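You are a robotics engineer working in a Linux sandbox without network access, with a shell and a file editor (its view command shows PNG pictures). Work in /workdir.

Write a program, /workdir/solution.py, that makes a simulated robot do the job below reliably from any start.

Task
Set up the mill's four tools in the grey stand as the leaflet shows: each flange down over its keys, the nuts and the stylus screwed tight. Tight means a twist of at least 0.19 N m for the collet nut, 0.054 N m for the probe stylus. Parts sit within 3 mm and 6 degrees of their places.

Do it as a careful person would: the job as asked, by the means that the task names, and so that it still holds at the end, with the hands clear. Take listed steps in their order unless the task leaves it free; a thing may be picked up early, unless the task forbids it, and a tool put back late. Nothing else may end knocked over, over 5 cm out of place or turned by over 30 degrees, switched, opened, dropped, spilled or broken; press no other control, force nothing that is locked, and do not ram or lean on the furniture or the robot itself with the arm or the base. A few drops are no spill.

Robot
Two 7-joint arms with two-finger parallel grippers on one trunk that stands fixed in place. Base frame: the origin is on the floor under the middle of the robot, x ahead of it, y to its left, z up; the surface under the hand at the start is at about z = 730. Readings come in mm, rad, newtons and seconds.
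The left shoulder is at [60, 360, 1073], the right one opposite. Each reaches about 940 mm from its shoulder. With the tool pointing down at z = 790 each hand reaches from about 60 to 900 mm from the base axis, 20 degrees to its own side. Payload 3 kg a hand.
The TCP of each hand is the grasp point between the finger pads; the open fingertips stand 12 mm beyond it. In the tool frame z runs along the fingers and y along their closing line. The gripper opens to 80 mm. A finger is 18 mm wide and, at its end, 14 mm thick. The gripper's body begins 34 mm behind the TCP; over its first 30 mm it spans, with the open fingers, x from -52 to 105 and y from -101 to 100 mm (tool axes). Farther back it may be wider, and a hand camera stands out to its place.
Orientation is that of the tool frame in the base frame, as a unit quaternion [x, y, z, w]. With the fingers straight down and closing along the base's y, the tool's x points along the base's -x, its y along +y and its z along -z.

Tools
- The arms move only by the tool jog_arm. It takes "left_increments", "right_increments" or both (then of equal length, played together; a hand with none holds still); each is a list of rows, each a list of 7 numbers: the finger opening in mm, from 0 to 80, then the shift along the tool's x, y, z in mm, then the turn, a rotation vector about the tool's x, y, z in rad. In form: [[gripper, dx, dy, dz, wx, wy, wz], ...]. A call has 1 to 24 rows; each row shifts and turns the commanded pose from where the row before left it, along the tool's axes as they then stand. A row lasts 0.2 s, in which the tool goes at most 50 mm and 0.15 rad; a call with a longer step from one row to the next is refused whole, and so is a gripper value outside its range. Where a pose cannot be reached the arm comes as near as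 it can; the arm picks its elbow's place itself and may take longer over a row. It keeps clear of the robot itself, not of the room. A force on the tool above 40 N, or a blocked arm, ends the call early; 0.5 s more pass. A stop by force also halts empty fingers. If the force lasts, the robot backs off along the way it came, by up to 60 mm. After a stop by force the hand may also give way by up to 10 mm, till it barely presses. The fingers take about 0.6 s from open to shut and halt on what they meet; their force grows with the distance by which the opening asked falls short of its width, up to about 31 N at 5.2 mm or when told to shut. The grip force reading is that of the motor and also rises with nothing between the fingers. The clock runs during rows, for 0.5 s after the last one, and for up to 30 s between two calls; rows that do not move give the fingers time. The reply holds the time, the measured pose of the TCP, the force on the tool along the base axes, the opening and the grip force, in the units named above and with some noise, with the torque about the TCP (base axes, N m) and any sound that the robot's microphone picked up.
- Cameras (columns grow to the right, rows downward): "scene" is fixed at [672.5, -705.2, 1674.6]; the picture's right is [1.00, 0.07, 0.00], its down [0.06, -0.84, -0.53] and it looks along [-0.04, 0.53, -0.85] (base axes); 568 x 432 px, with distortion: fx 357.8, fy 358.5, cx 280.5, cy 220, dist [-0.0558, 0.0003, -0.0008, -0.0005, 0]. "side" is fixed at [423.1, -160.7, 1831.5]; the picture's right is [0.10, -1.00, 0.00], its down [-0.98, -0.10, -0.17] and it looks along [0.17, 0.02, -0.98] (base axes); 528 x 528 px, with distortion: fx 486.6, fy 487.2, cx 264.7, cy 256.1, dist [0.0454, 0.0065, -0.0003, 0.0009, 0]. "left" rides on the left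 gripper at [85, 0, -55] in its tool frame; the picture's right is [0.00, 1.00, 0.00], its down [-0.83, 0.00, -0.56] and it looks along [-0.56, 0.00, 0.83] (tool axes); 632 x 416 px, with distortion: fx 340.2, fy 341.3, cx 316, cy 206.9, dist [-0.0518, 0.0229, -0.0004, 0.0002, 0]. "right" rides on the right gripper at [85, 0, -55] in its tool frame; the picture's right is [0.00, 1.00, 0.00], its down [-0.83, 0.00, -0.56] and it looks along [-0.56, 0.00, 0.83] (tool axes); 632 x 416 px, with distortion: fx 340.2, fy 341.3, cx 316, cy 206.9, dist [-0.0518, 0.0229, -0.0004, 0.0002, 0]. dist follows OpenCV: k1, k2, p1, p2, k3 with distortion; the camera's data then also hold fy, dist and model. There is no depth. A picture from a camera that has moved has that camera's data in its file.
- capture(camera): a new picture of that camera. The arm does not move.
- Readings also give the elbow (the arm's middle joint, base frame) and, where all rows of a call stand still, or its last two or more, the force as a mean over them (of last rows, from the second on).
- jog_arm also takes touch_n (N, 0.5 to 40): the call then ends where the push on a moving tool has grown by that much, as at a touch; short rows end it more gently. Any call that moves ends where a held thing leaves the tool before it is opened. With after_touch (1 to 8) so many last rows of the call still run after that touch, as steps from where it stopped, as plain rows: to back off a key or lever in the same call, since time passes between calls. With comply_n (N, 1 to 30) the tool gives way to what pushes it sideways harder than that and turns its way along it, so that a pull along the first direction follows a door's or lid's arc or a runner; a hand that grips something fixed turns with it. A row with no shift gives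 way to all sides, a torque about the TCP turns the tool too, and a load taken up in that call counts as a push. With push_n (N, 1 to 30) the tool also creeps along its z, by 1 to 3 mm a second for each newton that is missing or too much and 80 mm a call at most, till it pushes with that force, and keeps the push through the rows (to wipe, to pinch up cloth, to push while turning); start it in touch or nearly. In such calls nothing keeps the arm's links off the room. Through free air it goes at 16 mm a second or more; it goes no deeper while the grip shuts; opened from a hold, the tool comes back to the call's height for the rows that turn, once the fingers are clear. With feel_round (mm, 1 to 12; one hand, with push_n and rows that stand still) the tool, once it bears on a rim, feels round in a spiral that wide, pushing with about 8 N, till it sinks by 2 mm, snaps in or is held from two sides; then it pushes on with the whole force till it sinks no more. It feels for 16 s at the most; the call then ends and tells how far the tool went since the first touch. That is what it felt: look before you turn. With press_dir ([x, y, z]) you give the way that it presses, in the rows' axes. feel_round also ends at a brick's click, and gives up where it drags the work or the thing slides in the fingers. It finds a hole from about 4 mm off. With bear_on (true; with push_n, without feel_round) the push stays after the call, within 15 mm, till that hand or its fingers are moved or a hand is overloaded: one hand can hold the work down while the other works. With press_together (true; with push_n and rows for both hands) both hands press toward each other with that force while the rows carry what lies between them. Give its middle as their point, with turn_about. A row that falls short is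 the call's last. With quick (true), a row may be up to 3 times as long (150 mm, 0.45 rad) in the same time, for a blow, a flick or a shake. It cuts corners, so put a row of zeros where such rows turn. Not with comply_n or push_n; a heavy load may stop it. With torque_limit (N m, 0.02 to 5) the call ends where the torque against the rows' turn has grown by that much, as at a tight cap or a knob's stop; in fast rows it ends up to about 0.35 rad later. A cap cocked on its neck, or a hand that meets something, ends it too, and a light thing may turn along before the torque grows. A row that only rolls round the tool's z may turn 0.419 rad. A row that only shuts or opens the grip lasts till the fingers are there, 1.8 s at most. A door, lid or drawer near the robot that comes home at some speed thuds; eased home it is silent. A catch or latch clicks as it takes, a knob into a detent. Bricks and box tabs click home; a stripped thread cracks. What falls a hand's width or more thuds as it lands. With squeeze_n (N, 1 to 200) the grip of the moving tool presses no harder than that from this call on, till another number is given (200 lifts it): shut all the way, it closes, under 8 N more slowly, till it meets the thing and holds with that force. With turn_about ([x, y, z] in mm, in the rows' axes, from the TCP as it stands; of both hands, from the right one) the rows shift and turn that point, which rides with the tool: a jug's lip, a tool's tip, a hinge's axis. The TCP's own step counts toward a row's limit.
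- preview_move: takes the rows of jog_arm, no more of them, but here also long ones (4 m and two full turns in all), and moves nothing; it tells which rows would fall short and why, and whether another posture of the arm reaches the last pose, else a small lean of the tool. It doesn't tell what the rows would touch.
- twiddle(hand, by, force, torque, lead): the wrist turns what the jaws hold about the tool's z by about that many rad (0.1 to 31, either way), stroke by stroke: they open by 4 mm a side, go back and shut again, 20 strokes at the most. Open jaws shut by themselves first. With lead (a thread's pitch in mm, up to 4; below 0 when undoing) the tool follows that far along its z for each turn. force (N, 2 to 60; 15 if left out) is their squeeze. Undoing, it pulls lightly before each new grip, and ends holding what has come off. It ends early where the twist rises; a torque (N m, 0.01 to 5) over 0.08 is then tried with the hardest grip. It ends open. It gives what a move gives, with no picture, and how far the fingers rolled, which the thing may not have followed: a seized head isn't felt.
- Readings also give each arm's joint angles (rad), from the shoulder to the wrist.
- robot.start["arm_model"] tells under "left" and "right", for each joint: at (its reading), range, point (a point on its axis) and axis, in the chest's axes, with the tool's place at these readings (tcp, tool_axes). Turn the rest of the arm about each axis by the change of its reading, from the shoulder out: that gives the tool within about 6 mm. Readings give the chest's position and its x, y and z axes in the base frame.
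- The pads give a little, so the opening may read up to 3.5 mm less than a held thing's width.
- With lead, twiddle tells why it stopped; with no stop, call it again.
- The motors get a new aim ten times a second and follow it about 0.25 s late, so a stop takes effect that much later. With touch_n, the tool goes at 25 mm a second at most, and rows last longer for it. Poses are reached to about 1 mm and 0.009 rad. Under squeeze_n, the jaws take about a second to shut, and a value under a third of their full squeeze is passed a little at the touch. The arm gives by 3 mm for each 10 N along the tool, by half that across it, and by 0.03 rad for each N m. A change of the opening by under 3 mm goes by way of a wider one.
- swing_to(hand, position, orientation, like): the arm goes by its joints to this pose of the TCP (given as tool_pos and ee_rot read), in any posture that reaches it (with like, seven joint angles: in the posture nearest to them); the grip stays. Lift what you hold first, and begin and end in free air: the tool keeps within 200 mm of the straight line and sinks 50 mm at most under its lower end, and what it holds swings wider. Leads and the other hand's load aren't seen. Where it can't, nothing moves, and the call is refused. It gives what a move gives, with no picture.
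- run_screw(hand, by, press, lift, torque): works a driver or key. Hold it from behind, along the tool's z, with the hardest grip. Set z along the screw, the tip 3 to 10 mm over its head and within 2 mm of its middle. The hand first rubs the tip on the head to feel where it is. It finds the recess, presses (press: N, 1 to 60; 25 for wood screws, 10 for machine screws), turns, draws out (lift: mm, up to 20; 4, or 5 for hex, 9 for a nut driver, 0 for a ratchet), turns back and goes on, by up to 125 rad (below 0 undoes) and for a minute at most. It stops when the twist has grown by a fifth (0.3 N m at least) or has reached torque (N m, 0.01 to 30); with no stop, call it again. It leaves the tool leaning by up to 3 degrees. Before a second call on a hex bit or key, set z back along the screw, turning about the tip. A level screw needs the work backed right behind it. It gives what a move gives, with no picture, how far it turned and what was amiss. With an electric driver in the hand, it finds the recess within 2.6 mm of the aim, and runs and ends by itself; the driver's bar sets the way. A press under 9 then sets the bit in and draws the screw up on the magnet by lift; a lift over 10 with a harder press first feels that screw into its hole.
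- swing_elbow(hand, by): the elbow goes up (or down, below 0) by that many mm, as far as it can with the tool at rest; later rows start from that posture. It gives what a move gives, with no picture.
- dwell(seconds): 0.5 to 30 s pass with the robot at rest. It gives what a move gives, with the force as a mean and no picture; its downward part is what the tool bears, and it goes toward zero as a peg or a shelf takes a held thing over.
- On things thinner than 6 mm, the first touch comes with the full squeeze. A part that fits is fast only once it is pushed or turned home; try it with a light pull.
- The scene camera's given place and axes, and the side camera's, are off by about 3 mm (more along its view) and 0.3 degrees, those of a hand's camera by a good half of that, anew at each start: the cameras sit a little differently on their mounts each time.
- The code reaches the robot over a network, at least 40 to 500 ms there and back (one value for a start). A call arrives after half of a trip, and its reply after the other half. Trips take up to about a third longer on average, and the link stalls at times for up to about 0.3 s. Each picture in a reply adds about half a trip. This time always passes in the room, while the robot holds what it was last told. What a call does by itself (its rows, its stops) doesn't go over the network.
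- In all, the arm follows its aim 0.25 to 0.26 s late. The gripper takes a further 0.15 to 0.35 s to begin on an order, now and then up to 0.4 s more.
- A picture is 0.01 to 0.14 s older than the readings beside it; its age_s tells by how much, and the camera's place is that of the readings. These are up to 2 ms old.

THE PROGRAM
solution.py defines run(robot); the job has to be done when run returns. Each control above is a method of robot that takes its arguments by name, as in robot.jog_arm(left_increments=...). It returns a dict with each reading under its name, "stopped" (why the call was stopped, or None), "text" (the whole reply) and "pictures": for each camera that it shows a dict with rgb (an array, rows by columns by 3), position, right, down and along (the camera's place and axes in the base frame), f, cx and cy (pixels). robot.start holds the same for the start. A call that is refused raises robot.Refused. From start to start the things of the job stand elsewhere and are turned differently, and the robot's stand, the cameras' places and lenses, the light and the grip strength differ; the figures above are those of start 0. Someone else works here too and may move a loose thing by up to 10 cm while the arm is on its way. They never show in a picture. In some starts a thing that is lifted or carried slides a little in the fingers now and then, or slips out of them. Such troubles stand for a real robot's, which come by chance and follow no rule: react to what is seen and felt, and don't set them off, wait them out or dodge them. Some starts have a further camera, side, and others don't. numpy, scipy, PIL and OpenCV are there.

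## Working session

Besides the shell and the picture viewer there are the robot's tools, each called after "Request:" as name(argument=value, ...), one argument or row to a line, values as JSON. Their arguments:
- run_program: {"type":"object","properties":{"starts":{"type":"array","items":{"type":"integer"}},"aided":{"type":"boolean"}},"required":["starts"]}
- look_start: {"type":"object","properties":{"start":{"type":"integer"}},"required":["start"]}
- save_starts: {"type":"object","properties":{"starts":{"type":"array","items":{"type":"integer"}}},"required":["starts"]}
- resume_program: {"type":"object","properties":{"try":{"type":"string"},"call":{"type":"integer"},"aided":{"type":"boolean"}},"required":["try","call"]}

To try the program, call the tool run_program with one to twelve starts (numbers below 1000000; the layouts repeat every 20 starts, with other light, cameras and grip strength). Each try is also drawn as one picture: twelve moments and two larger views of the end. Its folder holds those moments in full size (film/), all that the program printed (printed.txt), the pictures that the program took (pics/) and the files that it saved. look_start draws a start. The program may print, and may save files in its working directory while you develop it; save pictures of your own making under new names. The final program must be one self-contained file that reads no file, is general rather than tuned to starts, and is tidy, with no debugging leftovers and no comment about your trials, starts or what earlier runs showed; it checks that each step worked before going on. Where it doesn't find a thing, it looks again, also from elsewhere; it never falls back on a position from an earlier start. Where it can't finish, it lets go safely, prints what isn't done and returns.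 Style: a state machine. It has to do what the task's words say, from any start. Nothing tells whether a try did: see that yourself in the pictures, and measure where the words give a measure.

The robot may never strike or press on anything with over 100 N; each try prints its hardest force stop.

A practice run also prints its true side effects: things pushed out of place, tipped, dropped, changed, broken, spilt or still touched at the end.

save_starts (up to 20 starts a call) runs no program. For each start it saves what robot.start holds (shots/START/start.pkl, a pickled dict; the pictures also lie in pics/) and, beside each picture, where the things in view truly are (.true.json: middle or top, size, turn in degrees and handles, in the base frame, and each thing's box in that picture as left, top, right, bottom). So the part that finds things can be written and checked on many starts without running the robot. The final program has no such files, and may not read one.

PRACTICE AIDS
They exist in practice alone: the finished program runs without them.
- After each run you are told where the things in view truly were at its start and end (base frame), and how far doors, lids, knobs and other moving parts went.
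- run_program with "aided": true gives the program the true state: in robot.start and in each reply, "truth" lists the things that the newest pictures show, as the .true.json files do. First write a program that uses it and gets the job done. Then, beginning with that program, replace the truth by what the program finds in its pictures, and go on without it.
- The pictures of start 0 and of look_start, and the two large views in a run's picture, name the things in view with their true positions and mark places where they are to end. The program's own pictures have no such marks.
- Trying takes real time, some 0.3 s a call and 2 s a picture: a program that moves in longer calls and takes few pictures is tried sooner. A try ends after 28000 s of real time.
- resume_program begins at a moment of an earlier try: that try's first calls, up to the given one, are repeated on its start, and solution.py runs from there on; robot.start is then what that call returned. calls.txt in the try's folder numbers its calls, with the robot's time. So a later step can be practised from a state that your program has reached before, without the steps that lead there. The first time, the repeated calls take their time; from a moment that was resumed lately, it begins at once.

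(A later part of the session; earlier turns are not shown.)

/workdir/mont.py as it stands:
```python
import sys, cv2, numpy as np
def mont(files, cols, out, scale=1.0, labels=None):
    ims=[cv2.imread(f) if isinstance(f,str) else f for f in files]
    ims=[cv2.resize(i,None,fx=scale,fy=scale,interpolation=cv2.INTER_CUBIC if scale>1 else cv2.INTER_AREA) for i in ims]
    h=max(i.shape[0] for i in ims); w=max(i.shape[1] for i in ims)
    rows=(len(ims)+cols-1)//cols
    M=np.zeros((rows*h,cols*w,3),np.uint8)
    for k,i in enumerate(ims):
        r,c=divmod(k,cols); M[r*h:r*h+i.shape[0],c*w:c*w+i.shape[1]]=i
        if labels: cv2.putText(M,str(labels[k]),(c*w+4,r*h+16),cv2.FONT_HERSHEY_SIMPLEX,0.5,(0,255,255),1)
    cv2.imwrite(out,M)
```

```bash
cd /workdir; ls runs/002_start6 runs/002_start6/pics | head -60; head -50 runs/002_start6/printed.txt; head -8 runs/002_start6/calls.txt; ls
```

```text
runs/002_start6:
calls.txt
film
film.png
l0.pkl
l1.pkl
l2.pkl
l3.pkl
l4.pkl
leaf0.pkl
leaf1.pkl
leaf2.pkl
leaf3.pkl
pics
printed.txt
r0.pkl
r1.pkl
r10.pkl
r11.pkl
r2.pkl
r3.pkl
r4.pkl
r5.pkl
r6.pkl
r7.pkl
r8.pkl
r9.pkl
solution.py

runs/002_start6/pics:
000_left.json
000_left.png
000_right.json
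000_right.png
000_scene.json
000_scene.png
000_side.json
000_side.png
003_right.json
003_right.png
006_right.json
006_right.png
008_right.json
008_right.png
010_right.json
010_right.png
014_right.json
014_right.png
017_right.json
017_right.png
019_right.json
019_right.png
022_right.json
022_right.png
024_right.json
024_right.png
027_right.json
027_right.png
029_right.json
029_right.png
right go [ 496. -247. 1039.] err [ 0.1 -3.5  2.3] [-0.002 -0.004  0.   ] F [-0.4, -0.6, -0.7] T [0.04, 0.03, 0.03] op 80.0 0.1 stop None t 1.4
clock: 1.4
left_tool_pos: [538.3, 173.9, 1087.6]
left_ee_rot: [0.0, 1.0, 0.0, 0.0]
left_force: [0.8, 0.3, -0.2]
left_ft_torque: [0.02, 0.04, 0.01]
left_opening: 79.9
left_finger_force: 0.0
left_joint angles: [0.283, -0.115, 0.086, 2.159, 0.01, 1.098, 0.363]
left_elbow: [103.0, 341.9, 1395.0]
right_tool_pos: [496.1, -250.5, 1041.3]
right_ee_rot: [0.0, 1.0, -0.001, 0.002]
right_force: [-0.4, -0.6, -0.7]
right_ft_torque: [0.04, 0.03, 0.03]
right_opening: 80.0
right_finger_force: 0.1
right_joint angles: [0.15, -0.26, 0.094, 2.436, 0.028, 0.962, 0.225]
right_elbow: [58.1, -354.3, 1401.8]
right joints allow a turn about the tool's z of: [1.92, -4.014]
chest position: [0.1, -0.1, 1073.1]
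chest axes: [[1.0, 0.0, -0.0002], [0.0, 1.0, 0.0001], [0.0002, -0.0001, 1.0]]
[]
right go [ 700. -110.  960.] err [-1.   1.6 -1.5] [0.0028 0.006  0.0049] F [0.3, -0.8, -0.4] T [-0.01, -0.01, 0.0] op 80.0 0.2 stop None t 4.5
right go [760. -20. 900.] err [ 1.  -0.1  0.2] [-0.0033 -0.0022 -0.003 ] F [-0.9, 0.5, 0.1] T [-0.01, -0.02, 0.0] op 80.0 0.0 stop None t 7.2
right go [ 760. -110.  900.] err [-2.1 -1.1  0.5] [ 0.     -0.0028  0.    ] F [1.3, -0.8, 0.4] T [-0.02, 0.0, -0.02] op 80.0 0.1 stop None t 9.5
right go [ 760. -200.  900.] err [1.5 1.8 1.5] [ 0.0063  0.0016 -0.0004] F [-0.4, 1.3, -1.2] T [-0.05, 0.02, -0.02] op 80.0 0.1 stop None t 12.0
right go [ 600. -200. 1000.] err [-1.3  3.4 -2.4] [0. 0. 0.] F [-1.8, -0.2, -0.3] T [0.0, -0.03, 0.0] op 80.0 0.1 stop None t 15.7
right go [ 640. -200.  900.] err [-2.1 -1.7  0.8] [0.    0.002 0.   ] F [-0.4, -0.4, -0.7] T [-0.02, -0.02, -0.02] op 80.0 0.0 stop None t 17.5
right go [ 660. -120.  860.] err [ 5.  -2.1  0.2] [0.    0.002 0.   ] F [0.0, 0.5, -0.2] T [0.0, 0.01, -0.01] op 80.0 0.1 stop None t 20.5
right go [ 660. -280.  860.] err [0.4 1.9 1.3] [ 0.    -0.004  0.002] F [0.7, -0.6, -0.7] T [-0.03, 0.0, -0.03] op 80.0 0.1 stop None t 23.1
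right go [ 620. -300.  900.] err [-1.3  0.6 -2.1] [-0.0031 -0.0005 -0.0032] F [0.4, 0.5, -0.3] T [-0.01, 0.03, 0.01] op 80.0 0.0 stop None t 26.6
right go [ 600. -510.  900.] err [ 1.1 -1.2 -0.9] [ 0.     0.002 -0.002] F [-0.4, -0.6, -0.1] T [0.0, -0.01, 0.0] op 80.0 0.0 stop None t 30.3
right go [ 600. -510.  850.] err [-1.  -0.2 -1.5] [ 0.     0.002 -0.002] F [-0.6, -0.1, -0.8] T [0.0, 0.04, 0.06] op 80.0 0.1 stop None t 33.2
right go [ 660. -510.  850.] err [-1.1  1.3  0.9] [0.    0.004 0.006] F [0.8, -0.5, -0.1] T [0.01, -0.03, 0.0] op 80.0 0.0 stop None t 35.7
right go [ 690. -560.  840.] err [1.3 0.5 0.8] [ 0.    -0.006  0.   ] F [-0.3, 0.0, -0.3] T [0.0, 0.0, -0.03] op 80.0 0.0 stop None t 38.7
right go [ 690. -465.  840.] err [-0.3  1.1 -1.3] [-0.002  0.004 -0.002] F [-0.5, 0.6, 0.3] T [-0.01, 0.0, 0.01] op 80.0 0.0 stop None t 41.5
right go [ 550. -510.  860.] err [-1.2 -0.7  0.1] [ 0.0025 -0.0049  0.0013] F [0.2, -0.4, 0.5] T [0.04, 0.04, 0.0] op 80.0 0.1 stop None t 44.4
right go [ 610. -510.  860.] err [-1.3 -0.9 -1.6] [-0.0019  0.0033  0.0006] F [0.3, -0.2, 1.6] T [0.02, -0.03, 0.0] op 80.0 0.1 stop None t 46.6
right go [ 500. -510.  820.] err [ 2.4 -1.8  1.3] [-0.0014 -0.0047 -0.0025] F [-0.1, -0.5, 0.0] T [-0.02, 0.02, 0.01] op 80.0 0.0 stop None t 50.6
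right go [ 500. -400. 1000.] err [-1.1  3.3  1.1] [0. 0. 0.] F [0.2, -0.7, 0.7] T [0.06, -0.02, -0.04] op 80.0 0.1 stop None t 54.0
left go [600. 130. 960.] err [ 1.8 -0.3  1.3] [0.002 0.002 0.   ] F [0.4, -0.1, 0.1] T [0.01, -0.02, 0.01] op 79.9 0.2 stop None t 55.8
left go [650. 130. 950.] err [-1.  -3.7  0.4] [0.    0.002 0.   ] F [-0.6, -0.5, 0.4] T [0.01, -0.01, 0.0] op 79.9 0.0 stop None t 57.9
left go [560. 130. 980.] err [-0.7  4.4 -2.8] [-0.0071 -0.0069  0.0043] F [0.1, 1.8, -0.4] T [0.03, 0.0, 0.0] op 79.9 0.1 stop None t 60.7
left go [470. 130. 900.] err [-0.3  0.1  1. ] [ 0.0025 -0.0047 -0.0014] F [-0.4, 0.1, -0.2] T [-0.03, 0.02, -0.04] op 79.9 0.0 stop None t 64.5
left go [430. 130. 830.] err [-0.6 -1.4  0.5] [0.0145 0.008  0.0068] F [0.2, -0.2, -0.1] T [-0.02, -0.02, 0.0] op 79.9 0.1 stop None t 69.8
clock: 69.8
left_tool_pos: [429.4, 128.6, 830.5]
left_ee_rot: [0.0, 0.908, 0.008, 0.419]
left_force: [0.2, -0.2, -0.1]
left_ft_torque: [-0.02, -0.02, 0.0]
1 1.4 s jog_arm
2 4.5 s jog_arm
3 5.0 s capture
4 7.2 s jog_arm
5 7.7 s capture
6 9.5 s jog_arm
7 10.1 s capture
8 12.0 s jog_arm
exp
mont.py
pics
runs
shots
solution.py
start0
v
```

```bash
cd /workdir; cat >> mont.py <<'E'
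import pickle
def P(run,name): return pickle.load(open(f'runs/{run}/{name}.pkl','rb'))
def I(run,name,rot=True):
    im=P(run,name)['rgb'][:,:,::-1]
    return np.ascontiguousarray(im[::-1,::-1] if rot else im)
E
python3 -c "
from mont import *
R='002_start6'
mont([I(R,f'leaf{i}') for i in range(4)],2,'v/a.png',1.5)
mont([I(R,f'l{i}') for i in range(5)]+[I(R,'r0')],2,'v/b.png',1.4)
"
```

```text
(no output)
```

View /workdir/v/a.png

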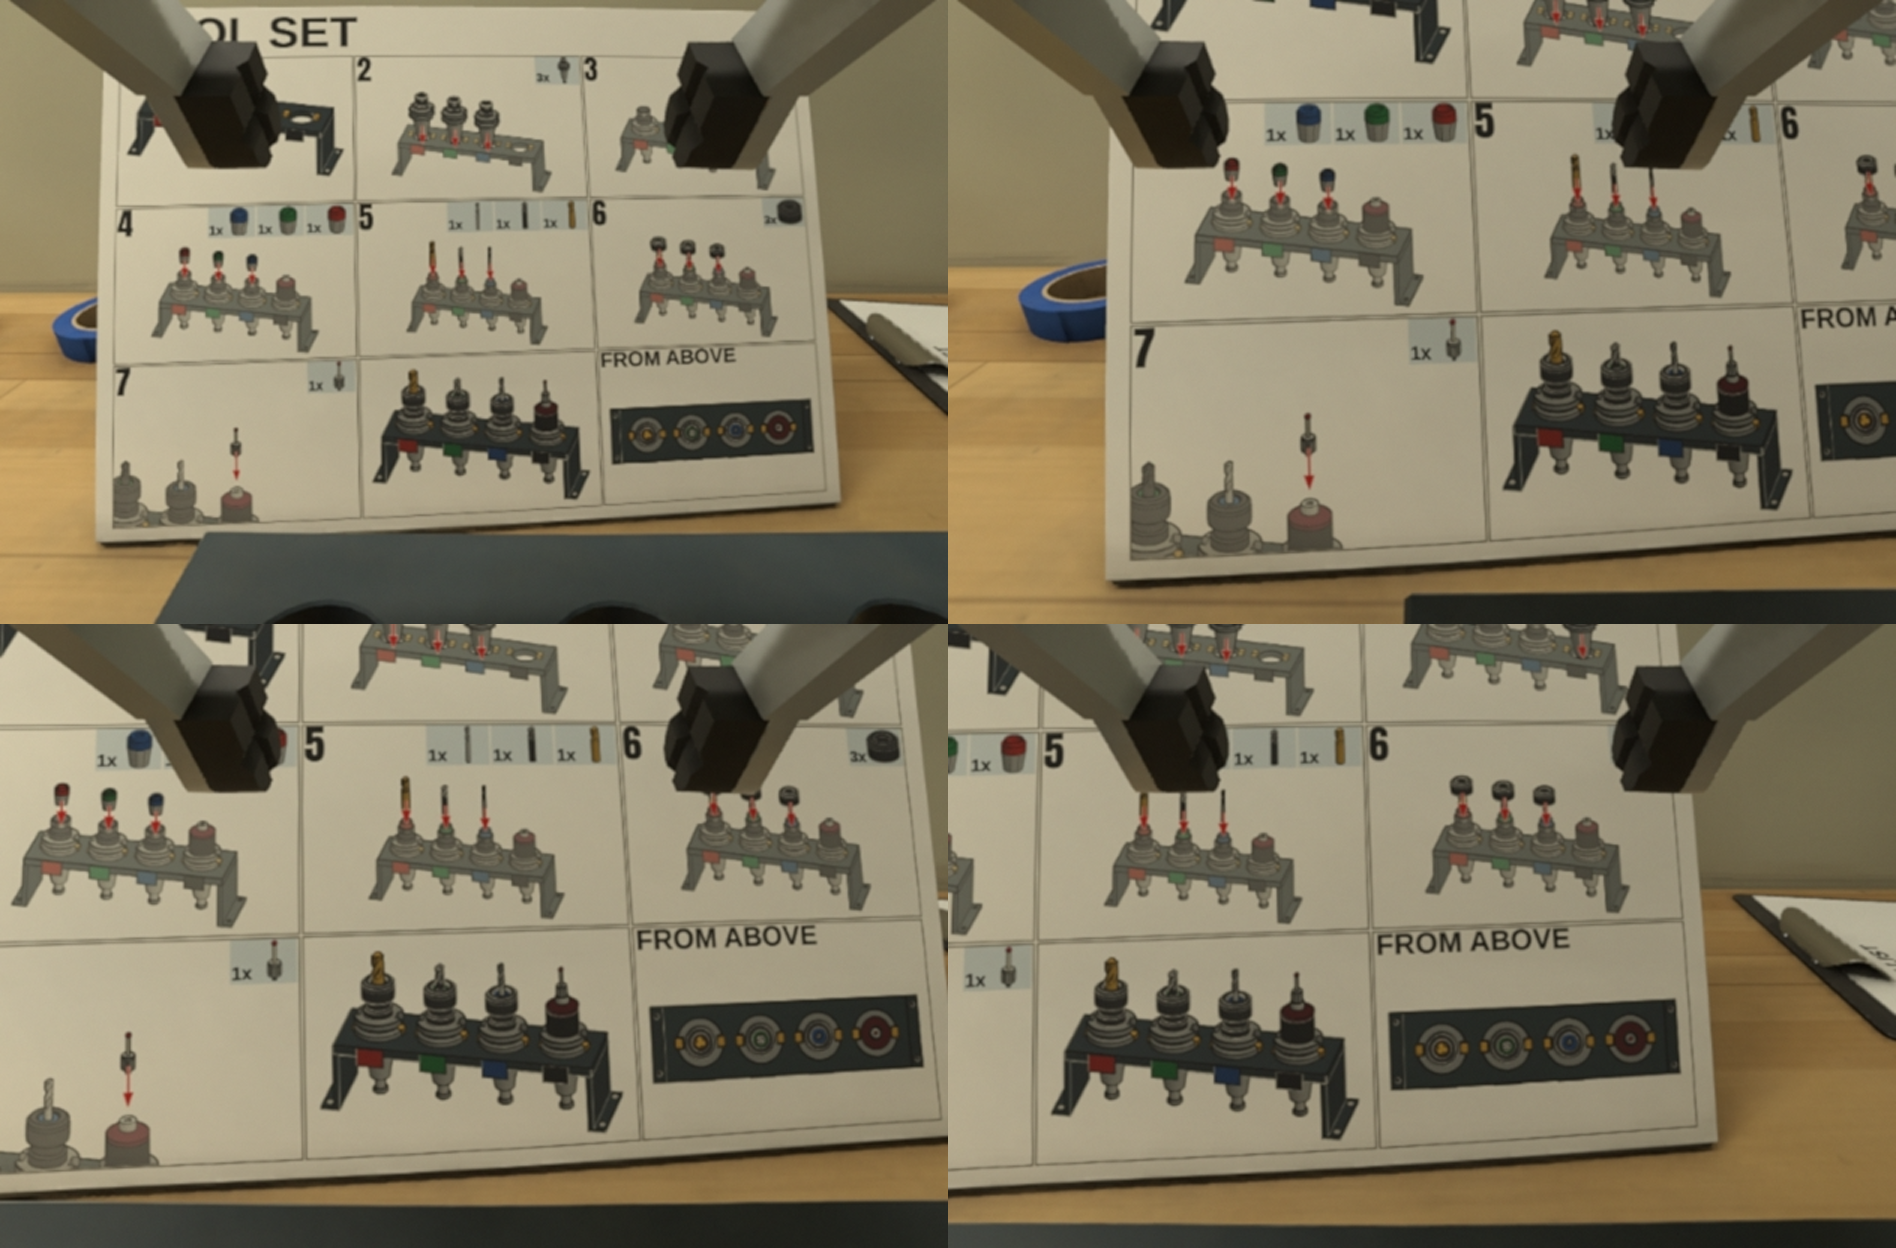

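View /workdir/v/b.png

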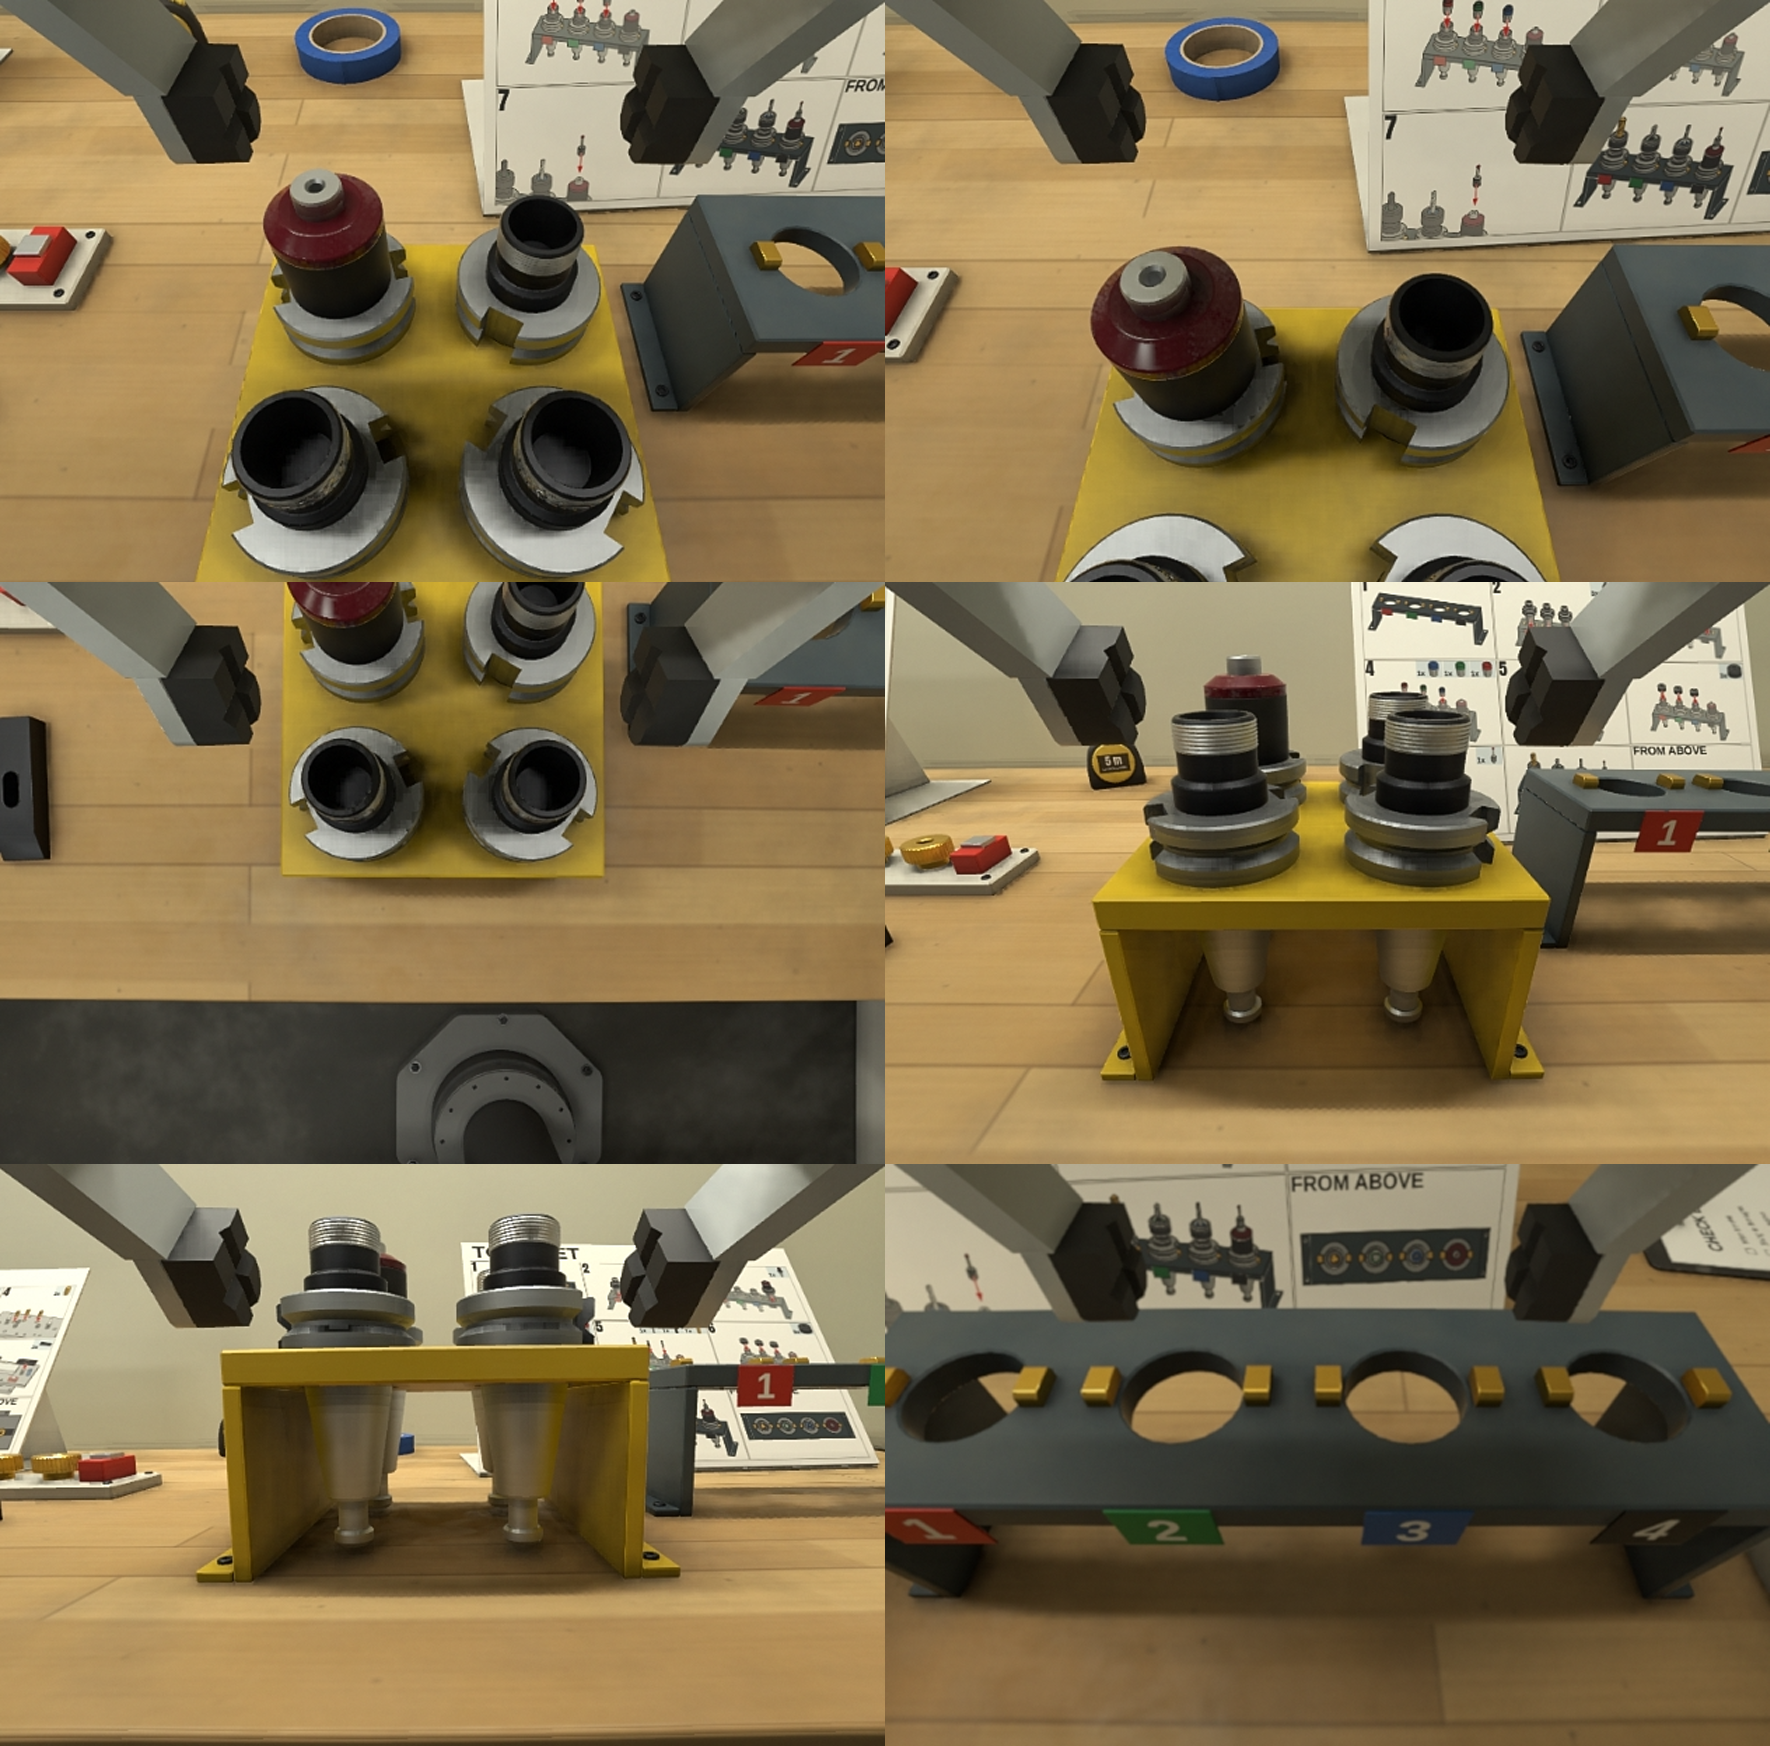

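```bash
cd /workdir; python3 -c "
from mont import *
R='002_start6'
mont([I(R,f'r{i}') for i in (4,5,6,7,10,11)],2,'v/b.png',1.4)
"
```

```text
(no output)
```

View /workdir/v/b.png

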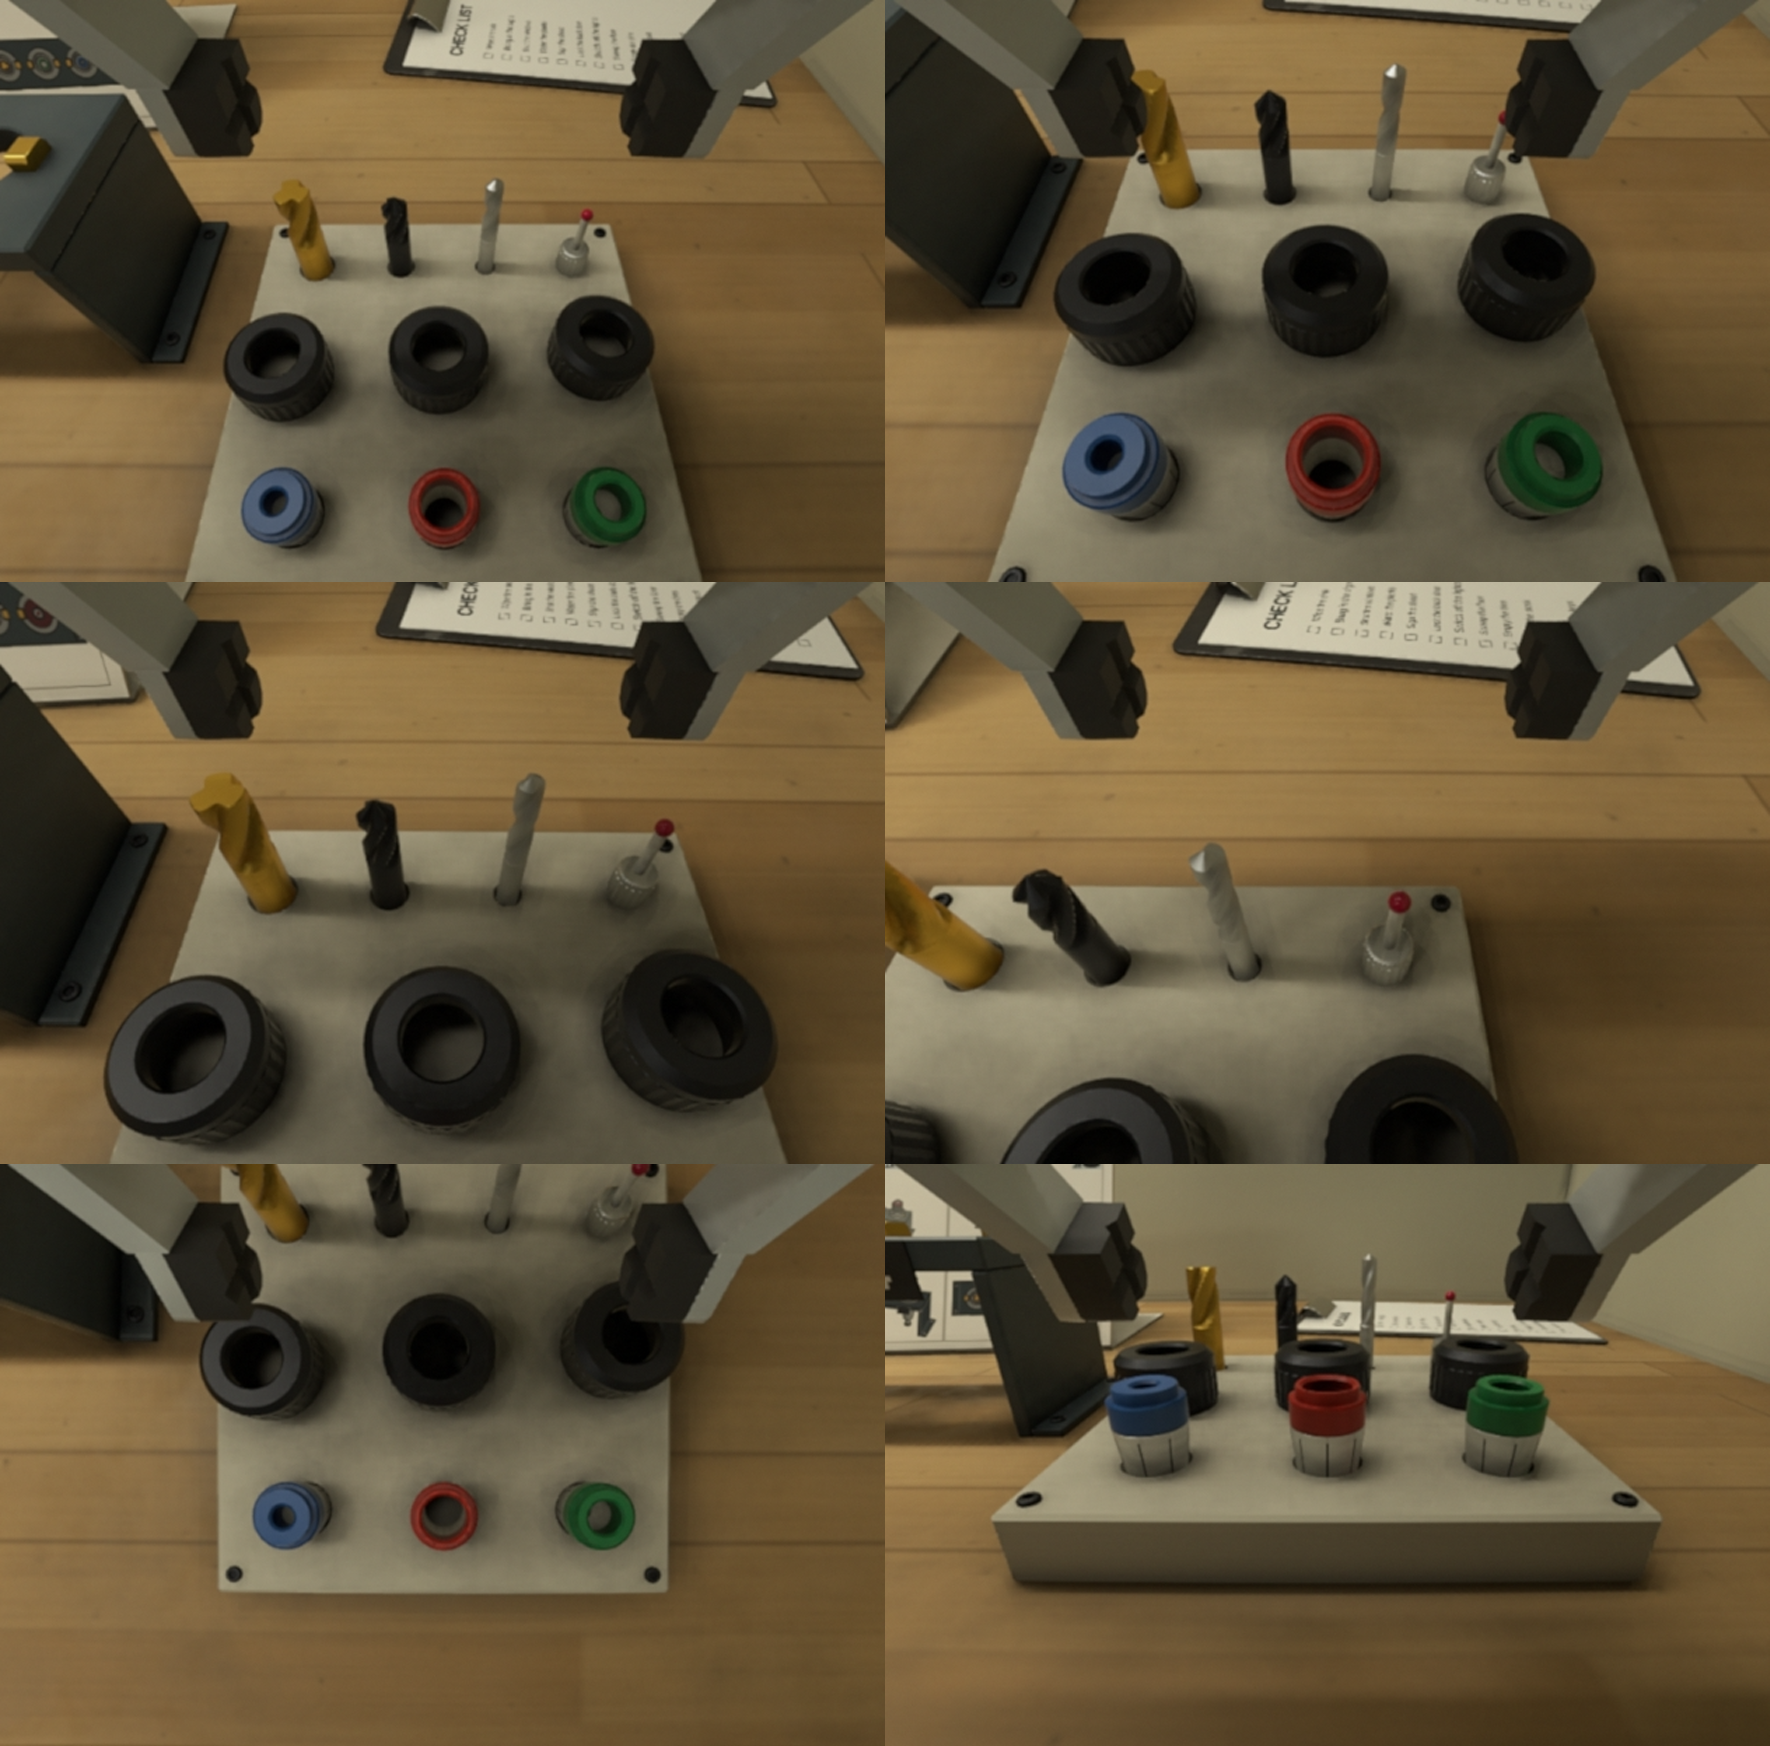

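```bash
cd /workdir; cat > geo.py <<'E'
import numpy as np, cv2
from mont import *
def Rc(c): return np.array([c['right'],c['down'],c['along']],float)
def K(c): return np.array([[c['f'],0,c['cx']],[0,c.get('fy',c['f']),c['cy']],[0,0,1]])
def proj(c,X):
    X=np.asarray(X,float);q=(X-np.array(c['position']))@Rc(c).T
    x=q[...,0]/q[...,2];y=q[...,1]/q[...,2];r=x*x+y*y
    k1,k2,p1,p2,k3=c['dist'];d=1+k1*r+k2*r*r+k3*r**3
    xd=x*d+2*p1*x*y+p2*(r+2*x*x);yd=y*d+p1*(r+2*y*y)+2*p2*x*y
    return np.stack([c['f']*xd+c['cx'],c['fy']*yd+c['cy']],-1)
def ray(c,uv):
    n=cv2.undistortPoints(np.array(uv,float).reshape(-1,1,2),K(c),np.array(c['dist'],float)).reshape(-1,2)
    return np.c_[n,np.ones(len(n))]@Rc(c)
def onz(c,uv,z):
    d=ray(c,uv);p=np.array(c['position']);return p+d*((z-p[2])/d[:,2])[:,None]
def ortho(c,z,x0,x1,y0,y1,s=4,grid=10):
    # rows: x descending; cols: y descending
    xs=np.arange(x1,x0,-1/s);ys=np.arange(y1,y0,-1/s)
    X,Y=np.meshgrid(xs,ys,indexing='ij')
    uv=proj(c,np.stack([X,Y,np.full_like(X,z)],-1)).astype(np.float32)
    im=cv2.remap(np.ascontiguousarray(c['rgb'][:,:,::-1]),uv[...,0],uv[...,1],cv2.INTER_CUBIC)
    if grid:
        for x in np.arange(np.ceil(x0/grid)*grid,x1,grid):
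            r=int(round((x1-x)*s));im[r:r+1,::4]=(255,255,0);cv2.putText(im,'%d'%x,(0,r),0,0.35,(0,255,255),1)
        for y in np.arange(np.ceil(y0/grid)*grid,y1,grid):
            r=int(round((y1-y)*s));im[::4,r:r+1]=(255,255,0);cv2.putText(im,'%d'%y,(r,10),0,0.35,(0,255,255),1)
    return im
def section(c,centre,w,z0,z1,s=6,grid=5,gain=1.0):
    # vertical plane through centre facing the camera
    d=np.array(centre[:2])-np.array(c['position'][:2]);d/=np.linalg.norm(d);e=np.array([d[1],-d[0]])
    us=np.arange(-w,w,1/s);zs=np.arange(z1,z0,-1/s)
    Z,U=np.meshgrid(zs,us,indexing='ij')
    uv=proj(c,np.stack([centre[0]+U*e[0],centre[1]+U*e[1],Z],-1)).astype(np.float32)
    im=cv2.remap(np.ascontiguousarray(c['rgb'][:,:,::-1]),uv[...,0],uv[...,1],cv2.INTER_CUBIC)
    im=(255*np.clip(im/255*gain,0,1)**0.8).astype(np.uint8)
    for z in np.arange(np.ceil(z0/grid)*grid,z1,grid):
        r=int(round((z1-z)*s));im[r:r+1,::5]=(255,255,0);cv2.putText(im,'%d'%z,(0,r),0,0.35,(0,255,255),1)
    for u in np.arange(np.ceil(-w/grid)*grid,w,grid):
        r=int(round((u+w)*s));im[::5,r:r+1]=(255,255,0);cv2.putText(im,'%d'%u,(r,10),0,0.35,(0,255,255),1)
    return im
E
python3 -c "
from geo import *
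R='002_start6'
print(P(R,'l4')['position'],P(R,'l3')['position'],P(R,'r11')['position'])
a=section(P(R,'l4'),(559,91),42,725,905,6)
b=section(P(R,'l3'),(641,173),42,725,905,6)
c=section(P(R,'l3'),(559,91),42,725,905,6)
mont([a,b,c],3,'v/a.png')
"
```

```text
[332.5 128.4 801.5] [368.8 130.5 906.1] [ 402.  -511.5  825.4]
```

View /workdir/v/a.png

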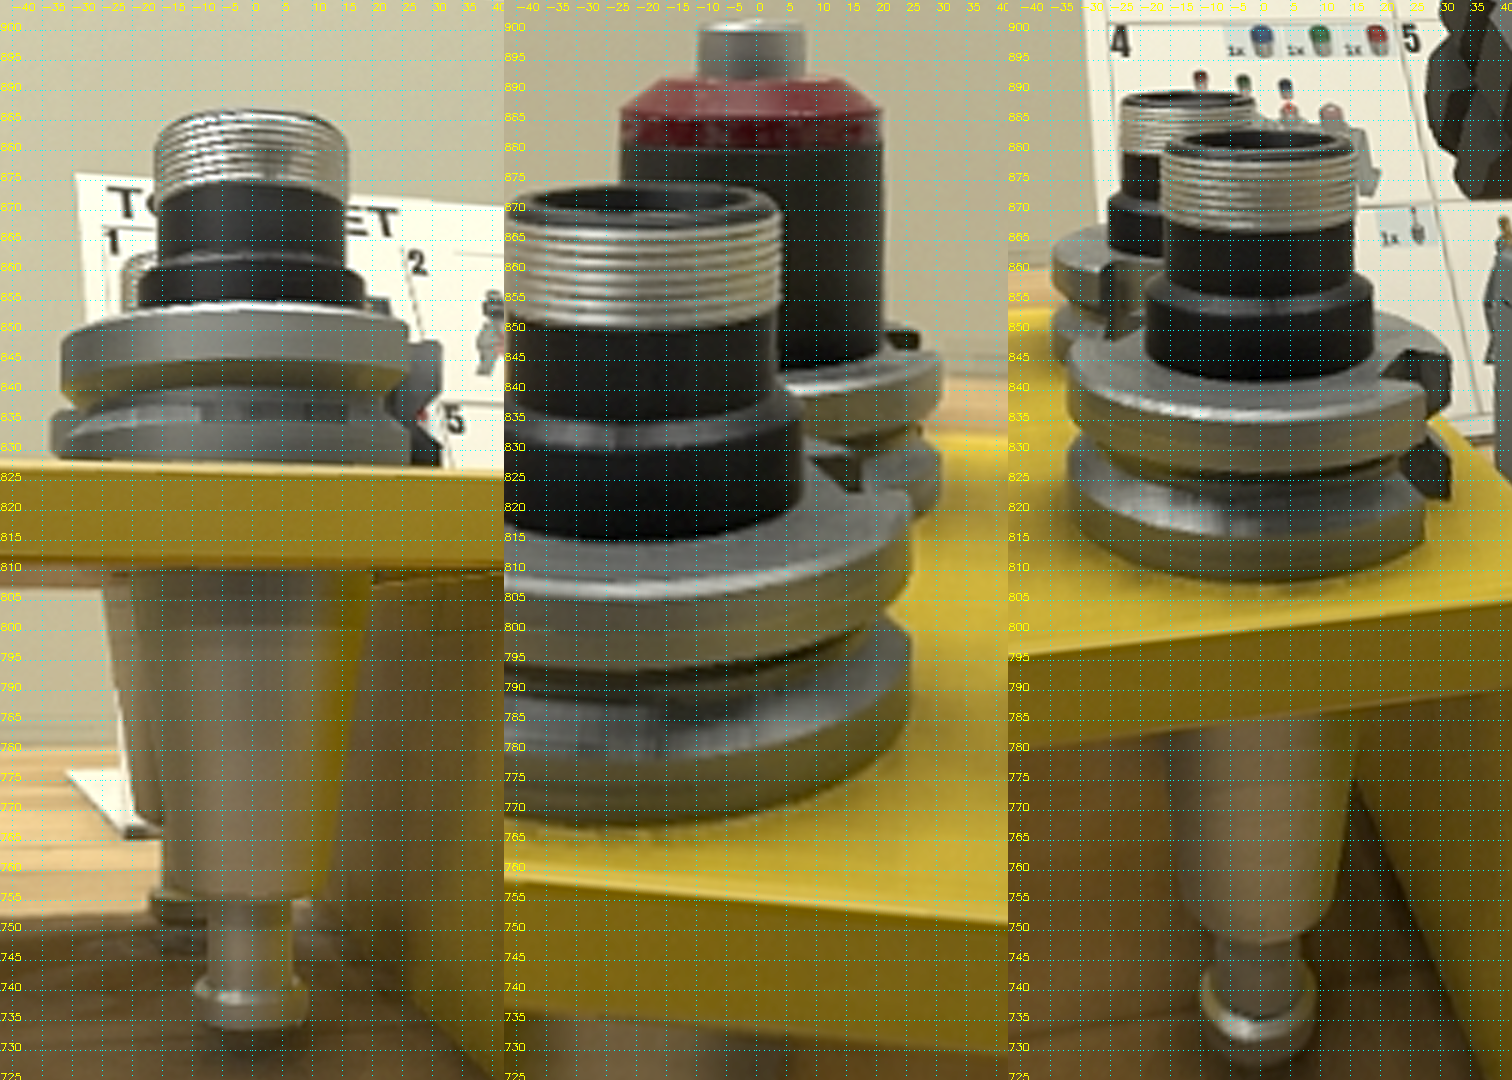

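```bash
cd /workdir; python3 -c "
from geo import *
R='002_start6'
for n in ('r0','r1','r2','r3'): print(P(R,n)['position'])
ims=[ortho(P(R,n),822,580,690,-380,-10,4) for n in ('r0','r1','r3')]
ims=[(255*(i/255)**0.7).astype(np.uint8) for i in ims]
mont(ims,1,'v/a.png')
print(P(R,'r0')['truth'])
"
```

```text
[ 553.3 -201.7  955.3]
[ 580.4 -122.4  915. ]
[ 575.3 -278.   915.5]
[ 579.2 -299.1  991.2]
[{'name': 'collet chuck', 'centre': [559.0, 173.0, 808.0], 'size': [61.0, 62.0, 147.0], 'yaw': -65.0, 'tilt': 0, 'foot_top_z': [735.0, 882.0]}, {'name': 'large collet', 'centre': [547.0, -512.0, 763.0], 'size': [25.0, 25.0, 35.0], 'yaw': -90.0, 'tilt': 0, 'foot_top_z': [746.0, 781.0]}, {'name': 'end mill', 'centre': [667.0, -446.0, 771.0], 'size': [16.0, 16.0, 74.0], 'yaw': -90.0, 'tilt': 0, 'foot_top_z': [734.0, 808.0]}, {'name': 'collet chuck', 'centre': [559.0, 91.0, 808.0], 'size': [61.0, 62.0, 147.0], 'yaw': -125.0, 'tilt': 0, 'foot_top_z': [735.0, 882.0]}, {'name': 'medium collet', 'centre': [547.0, -570.0, 763.0], 'size': [25.0, 25.0, 35.0], 'yaw': -90.0, 'tilt': 0, 'foot_top_z': [746.0, 781.0]}, {'name': 'chamfer mill', 'centre': [667.0, -490.0, 769.0], 'size': [12.0, 12.0, 70.0], 'yaw': -90.0, 'tilt': 0, 'foot_top_z': [734.0, 804.0]}, {'name': 'collet chuck', 'centre': [641.0, 91.0, 808.0], 'size': [61.0, 62.0, 147.0], 'yaw': -30.0, 'tilt': 0, 'foot_top_z': [735.0, 882.0]}, {'name': 'small collet', 'centre': [547.0, -454.0, 763.0], 'size': [25.0, 25.0, 35.0], 'yaw': -90.0, 'tilt': 0, 'foot_top_z': [746.0, 781.0]}, {'name': 'twist drill', 'centre': [667.0, -534.0, 774.0], 'size': [8.0, 8.0, 80.0], 'yaw': -90.0, 'tilt': 0, 'foot_top_z': [734.0, 814.0]}, {'name': 'touch probe', 'centre': [641.0, 173.0, 818.0], 'size': [61.0, 62.0, 166.0], 'yaw': -75.0, 'tilt': 0, 'foot_top_z':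 [735.0, 901.0]}, {'name': 'collet nut', 'centre': [605.0, -442.0, 766.0], 'size': [42.0, 42.0, 25.0], 'yaw': -85.0, 'tilt': 0, 'foot_top_z': [754.0, 779.0]}, {'name': 'collet nut', 'centre': [608.0, -510.0, 766.0], 'size': [42.0, 42.0, 25.0], 'yaw': -86.0, 'tilt': 0, 'foot_top_z': [754.0, 779.0]}, {'name': 'collet nut', 'centre': [614.0, -581.0, 766.0], 'size': [42.0, 42.0, 25.0], 'yaw': -91.0, 'tilt': 0, 'foot_top_z': [754.0, 779.0]}, {'name': 'probe stylus', 'centre': [667.0, -578.0, 771.0], 'size': [14.0, 14.0, 49.0], 'yaw': -90.0, 'tilt': 0, 'foot_top_z': [747.0, 796.0]}, {'name': 'leaflet', 'centre': [894.0, -107.0, 863.0], 'size': [420.0, 193.0, 265.0], 'yaw': -86.0, 'tilt': 0, 'foot_top_z': [730.0, 995.0]}, {'name': 'toe strap', 'centre': [581.0, 433.0, 737.0], 'size': [100.0, 30.0, 14.0], 'yaw': 3.0, 'tilt': 0, 'foot_top_z': [730.0, 744.0]}]
```

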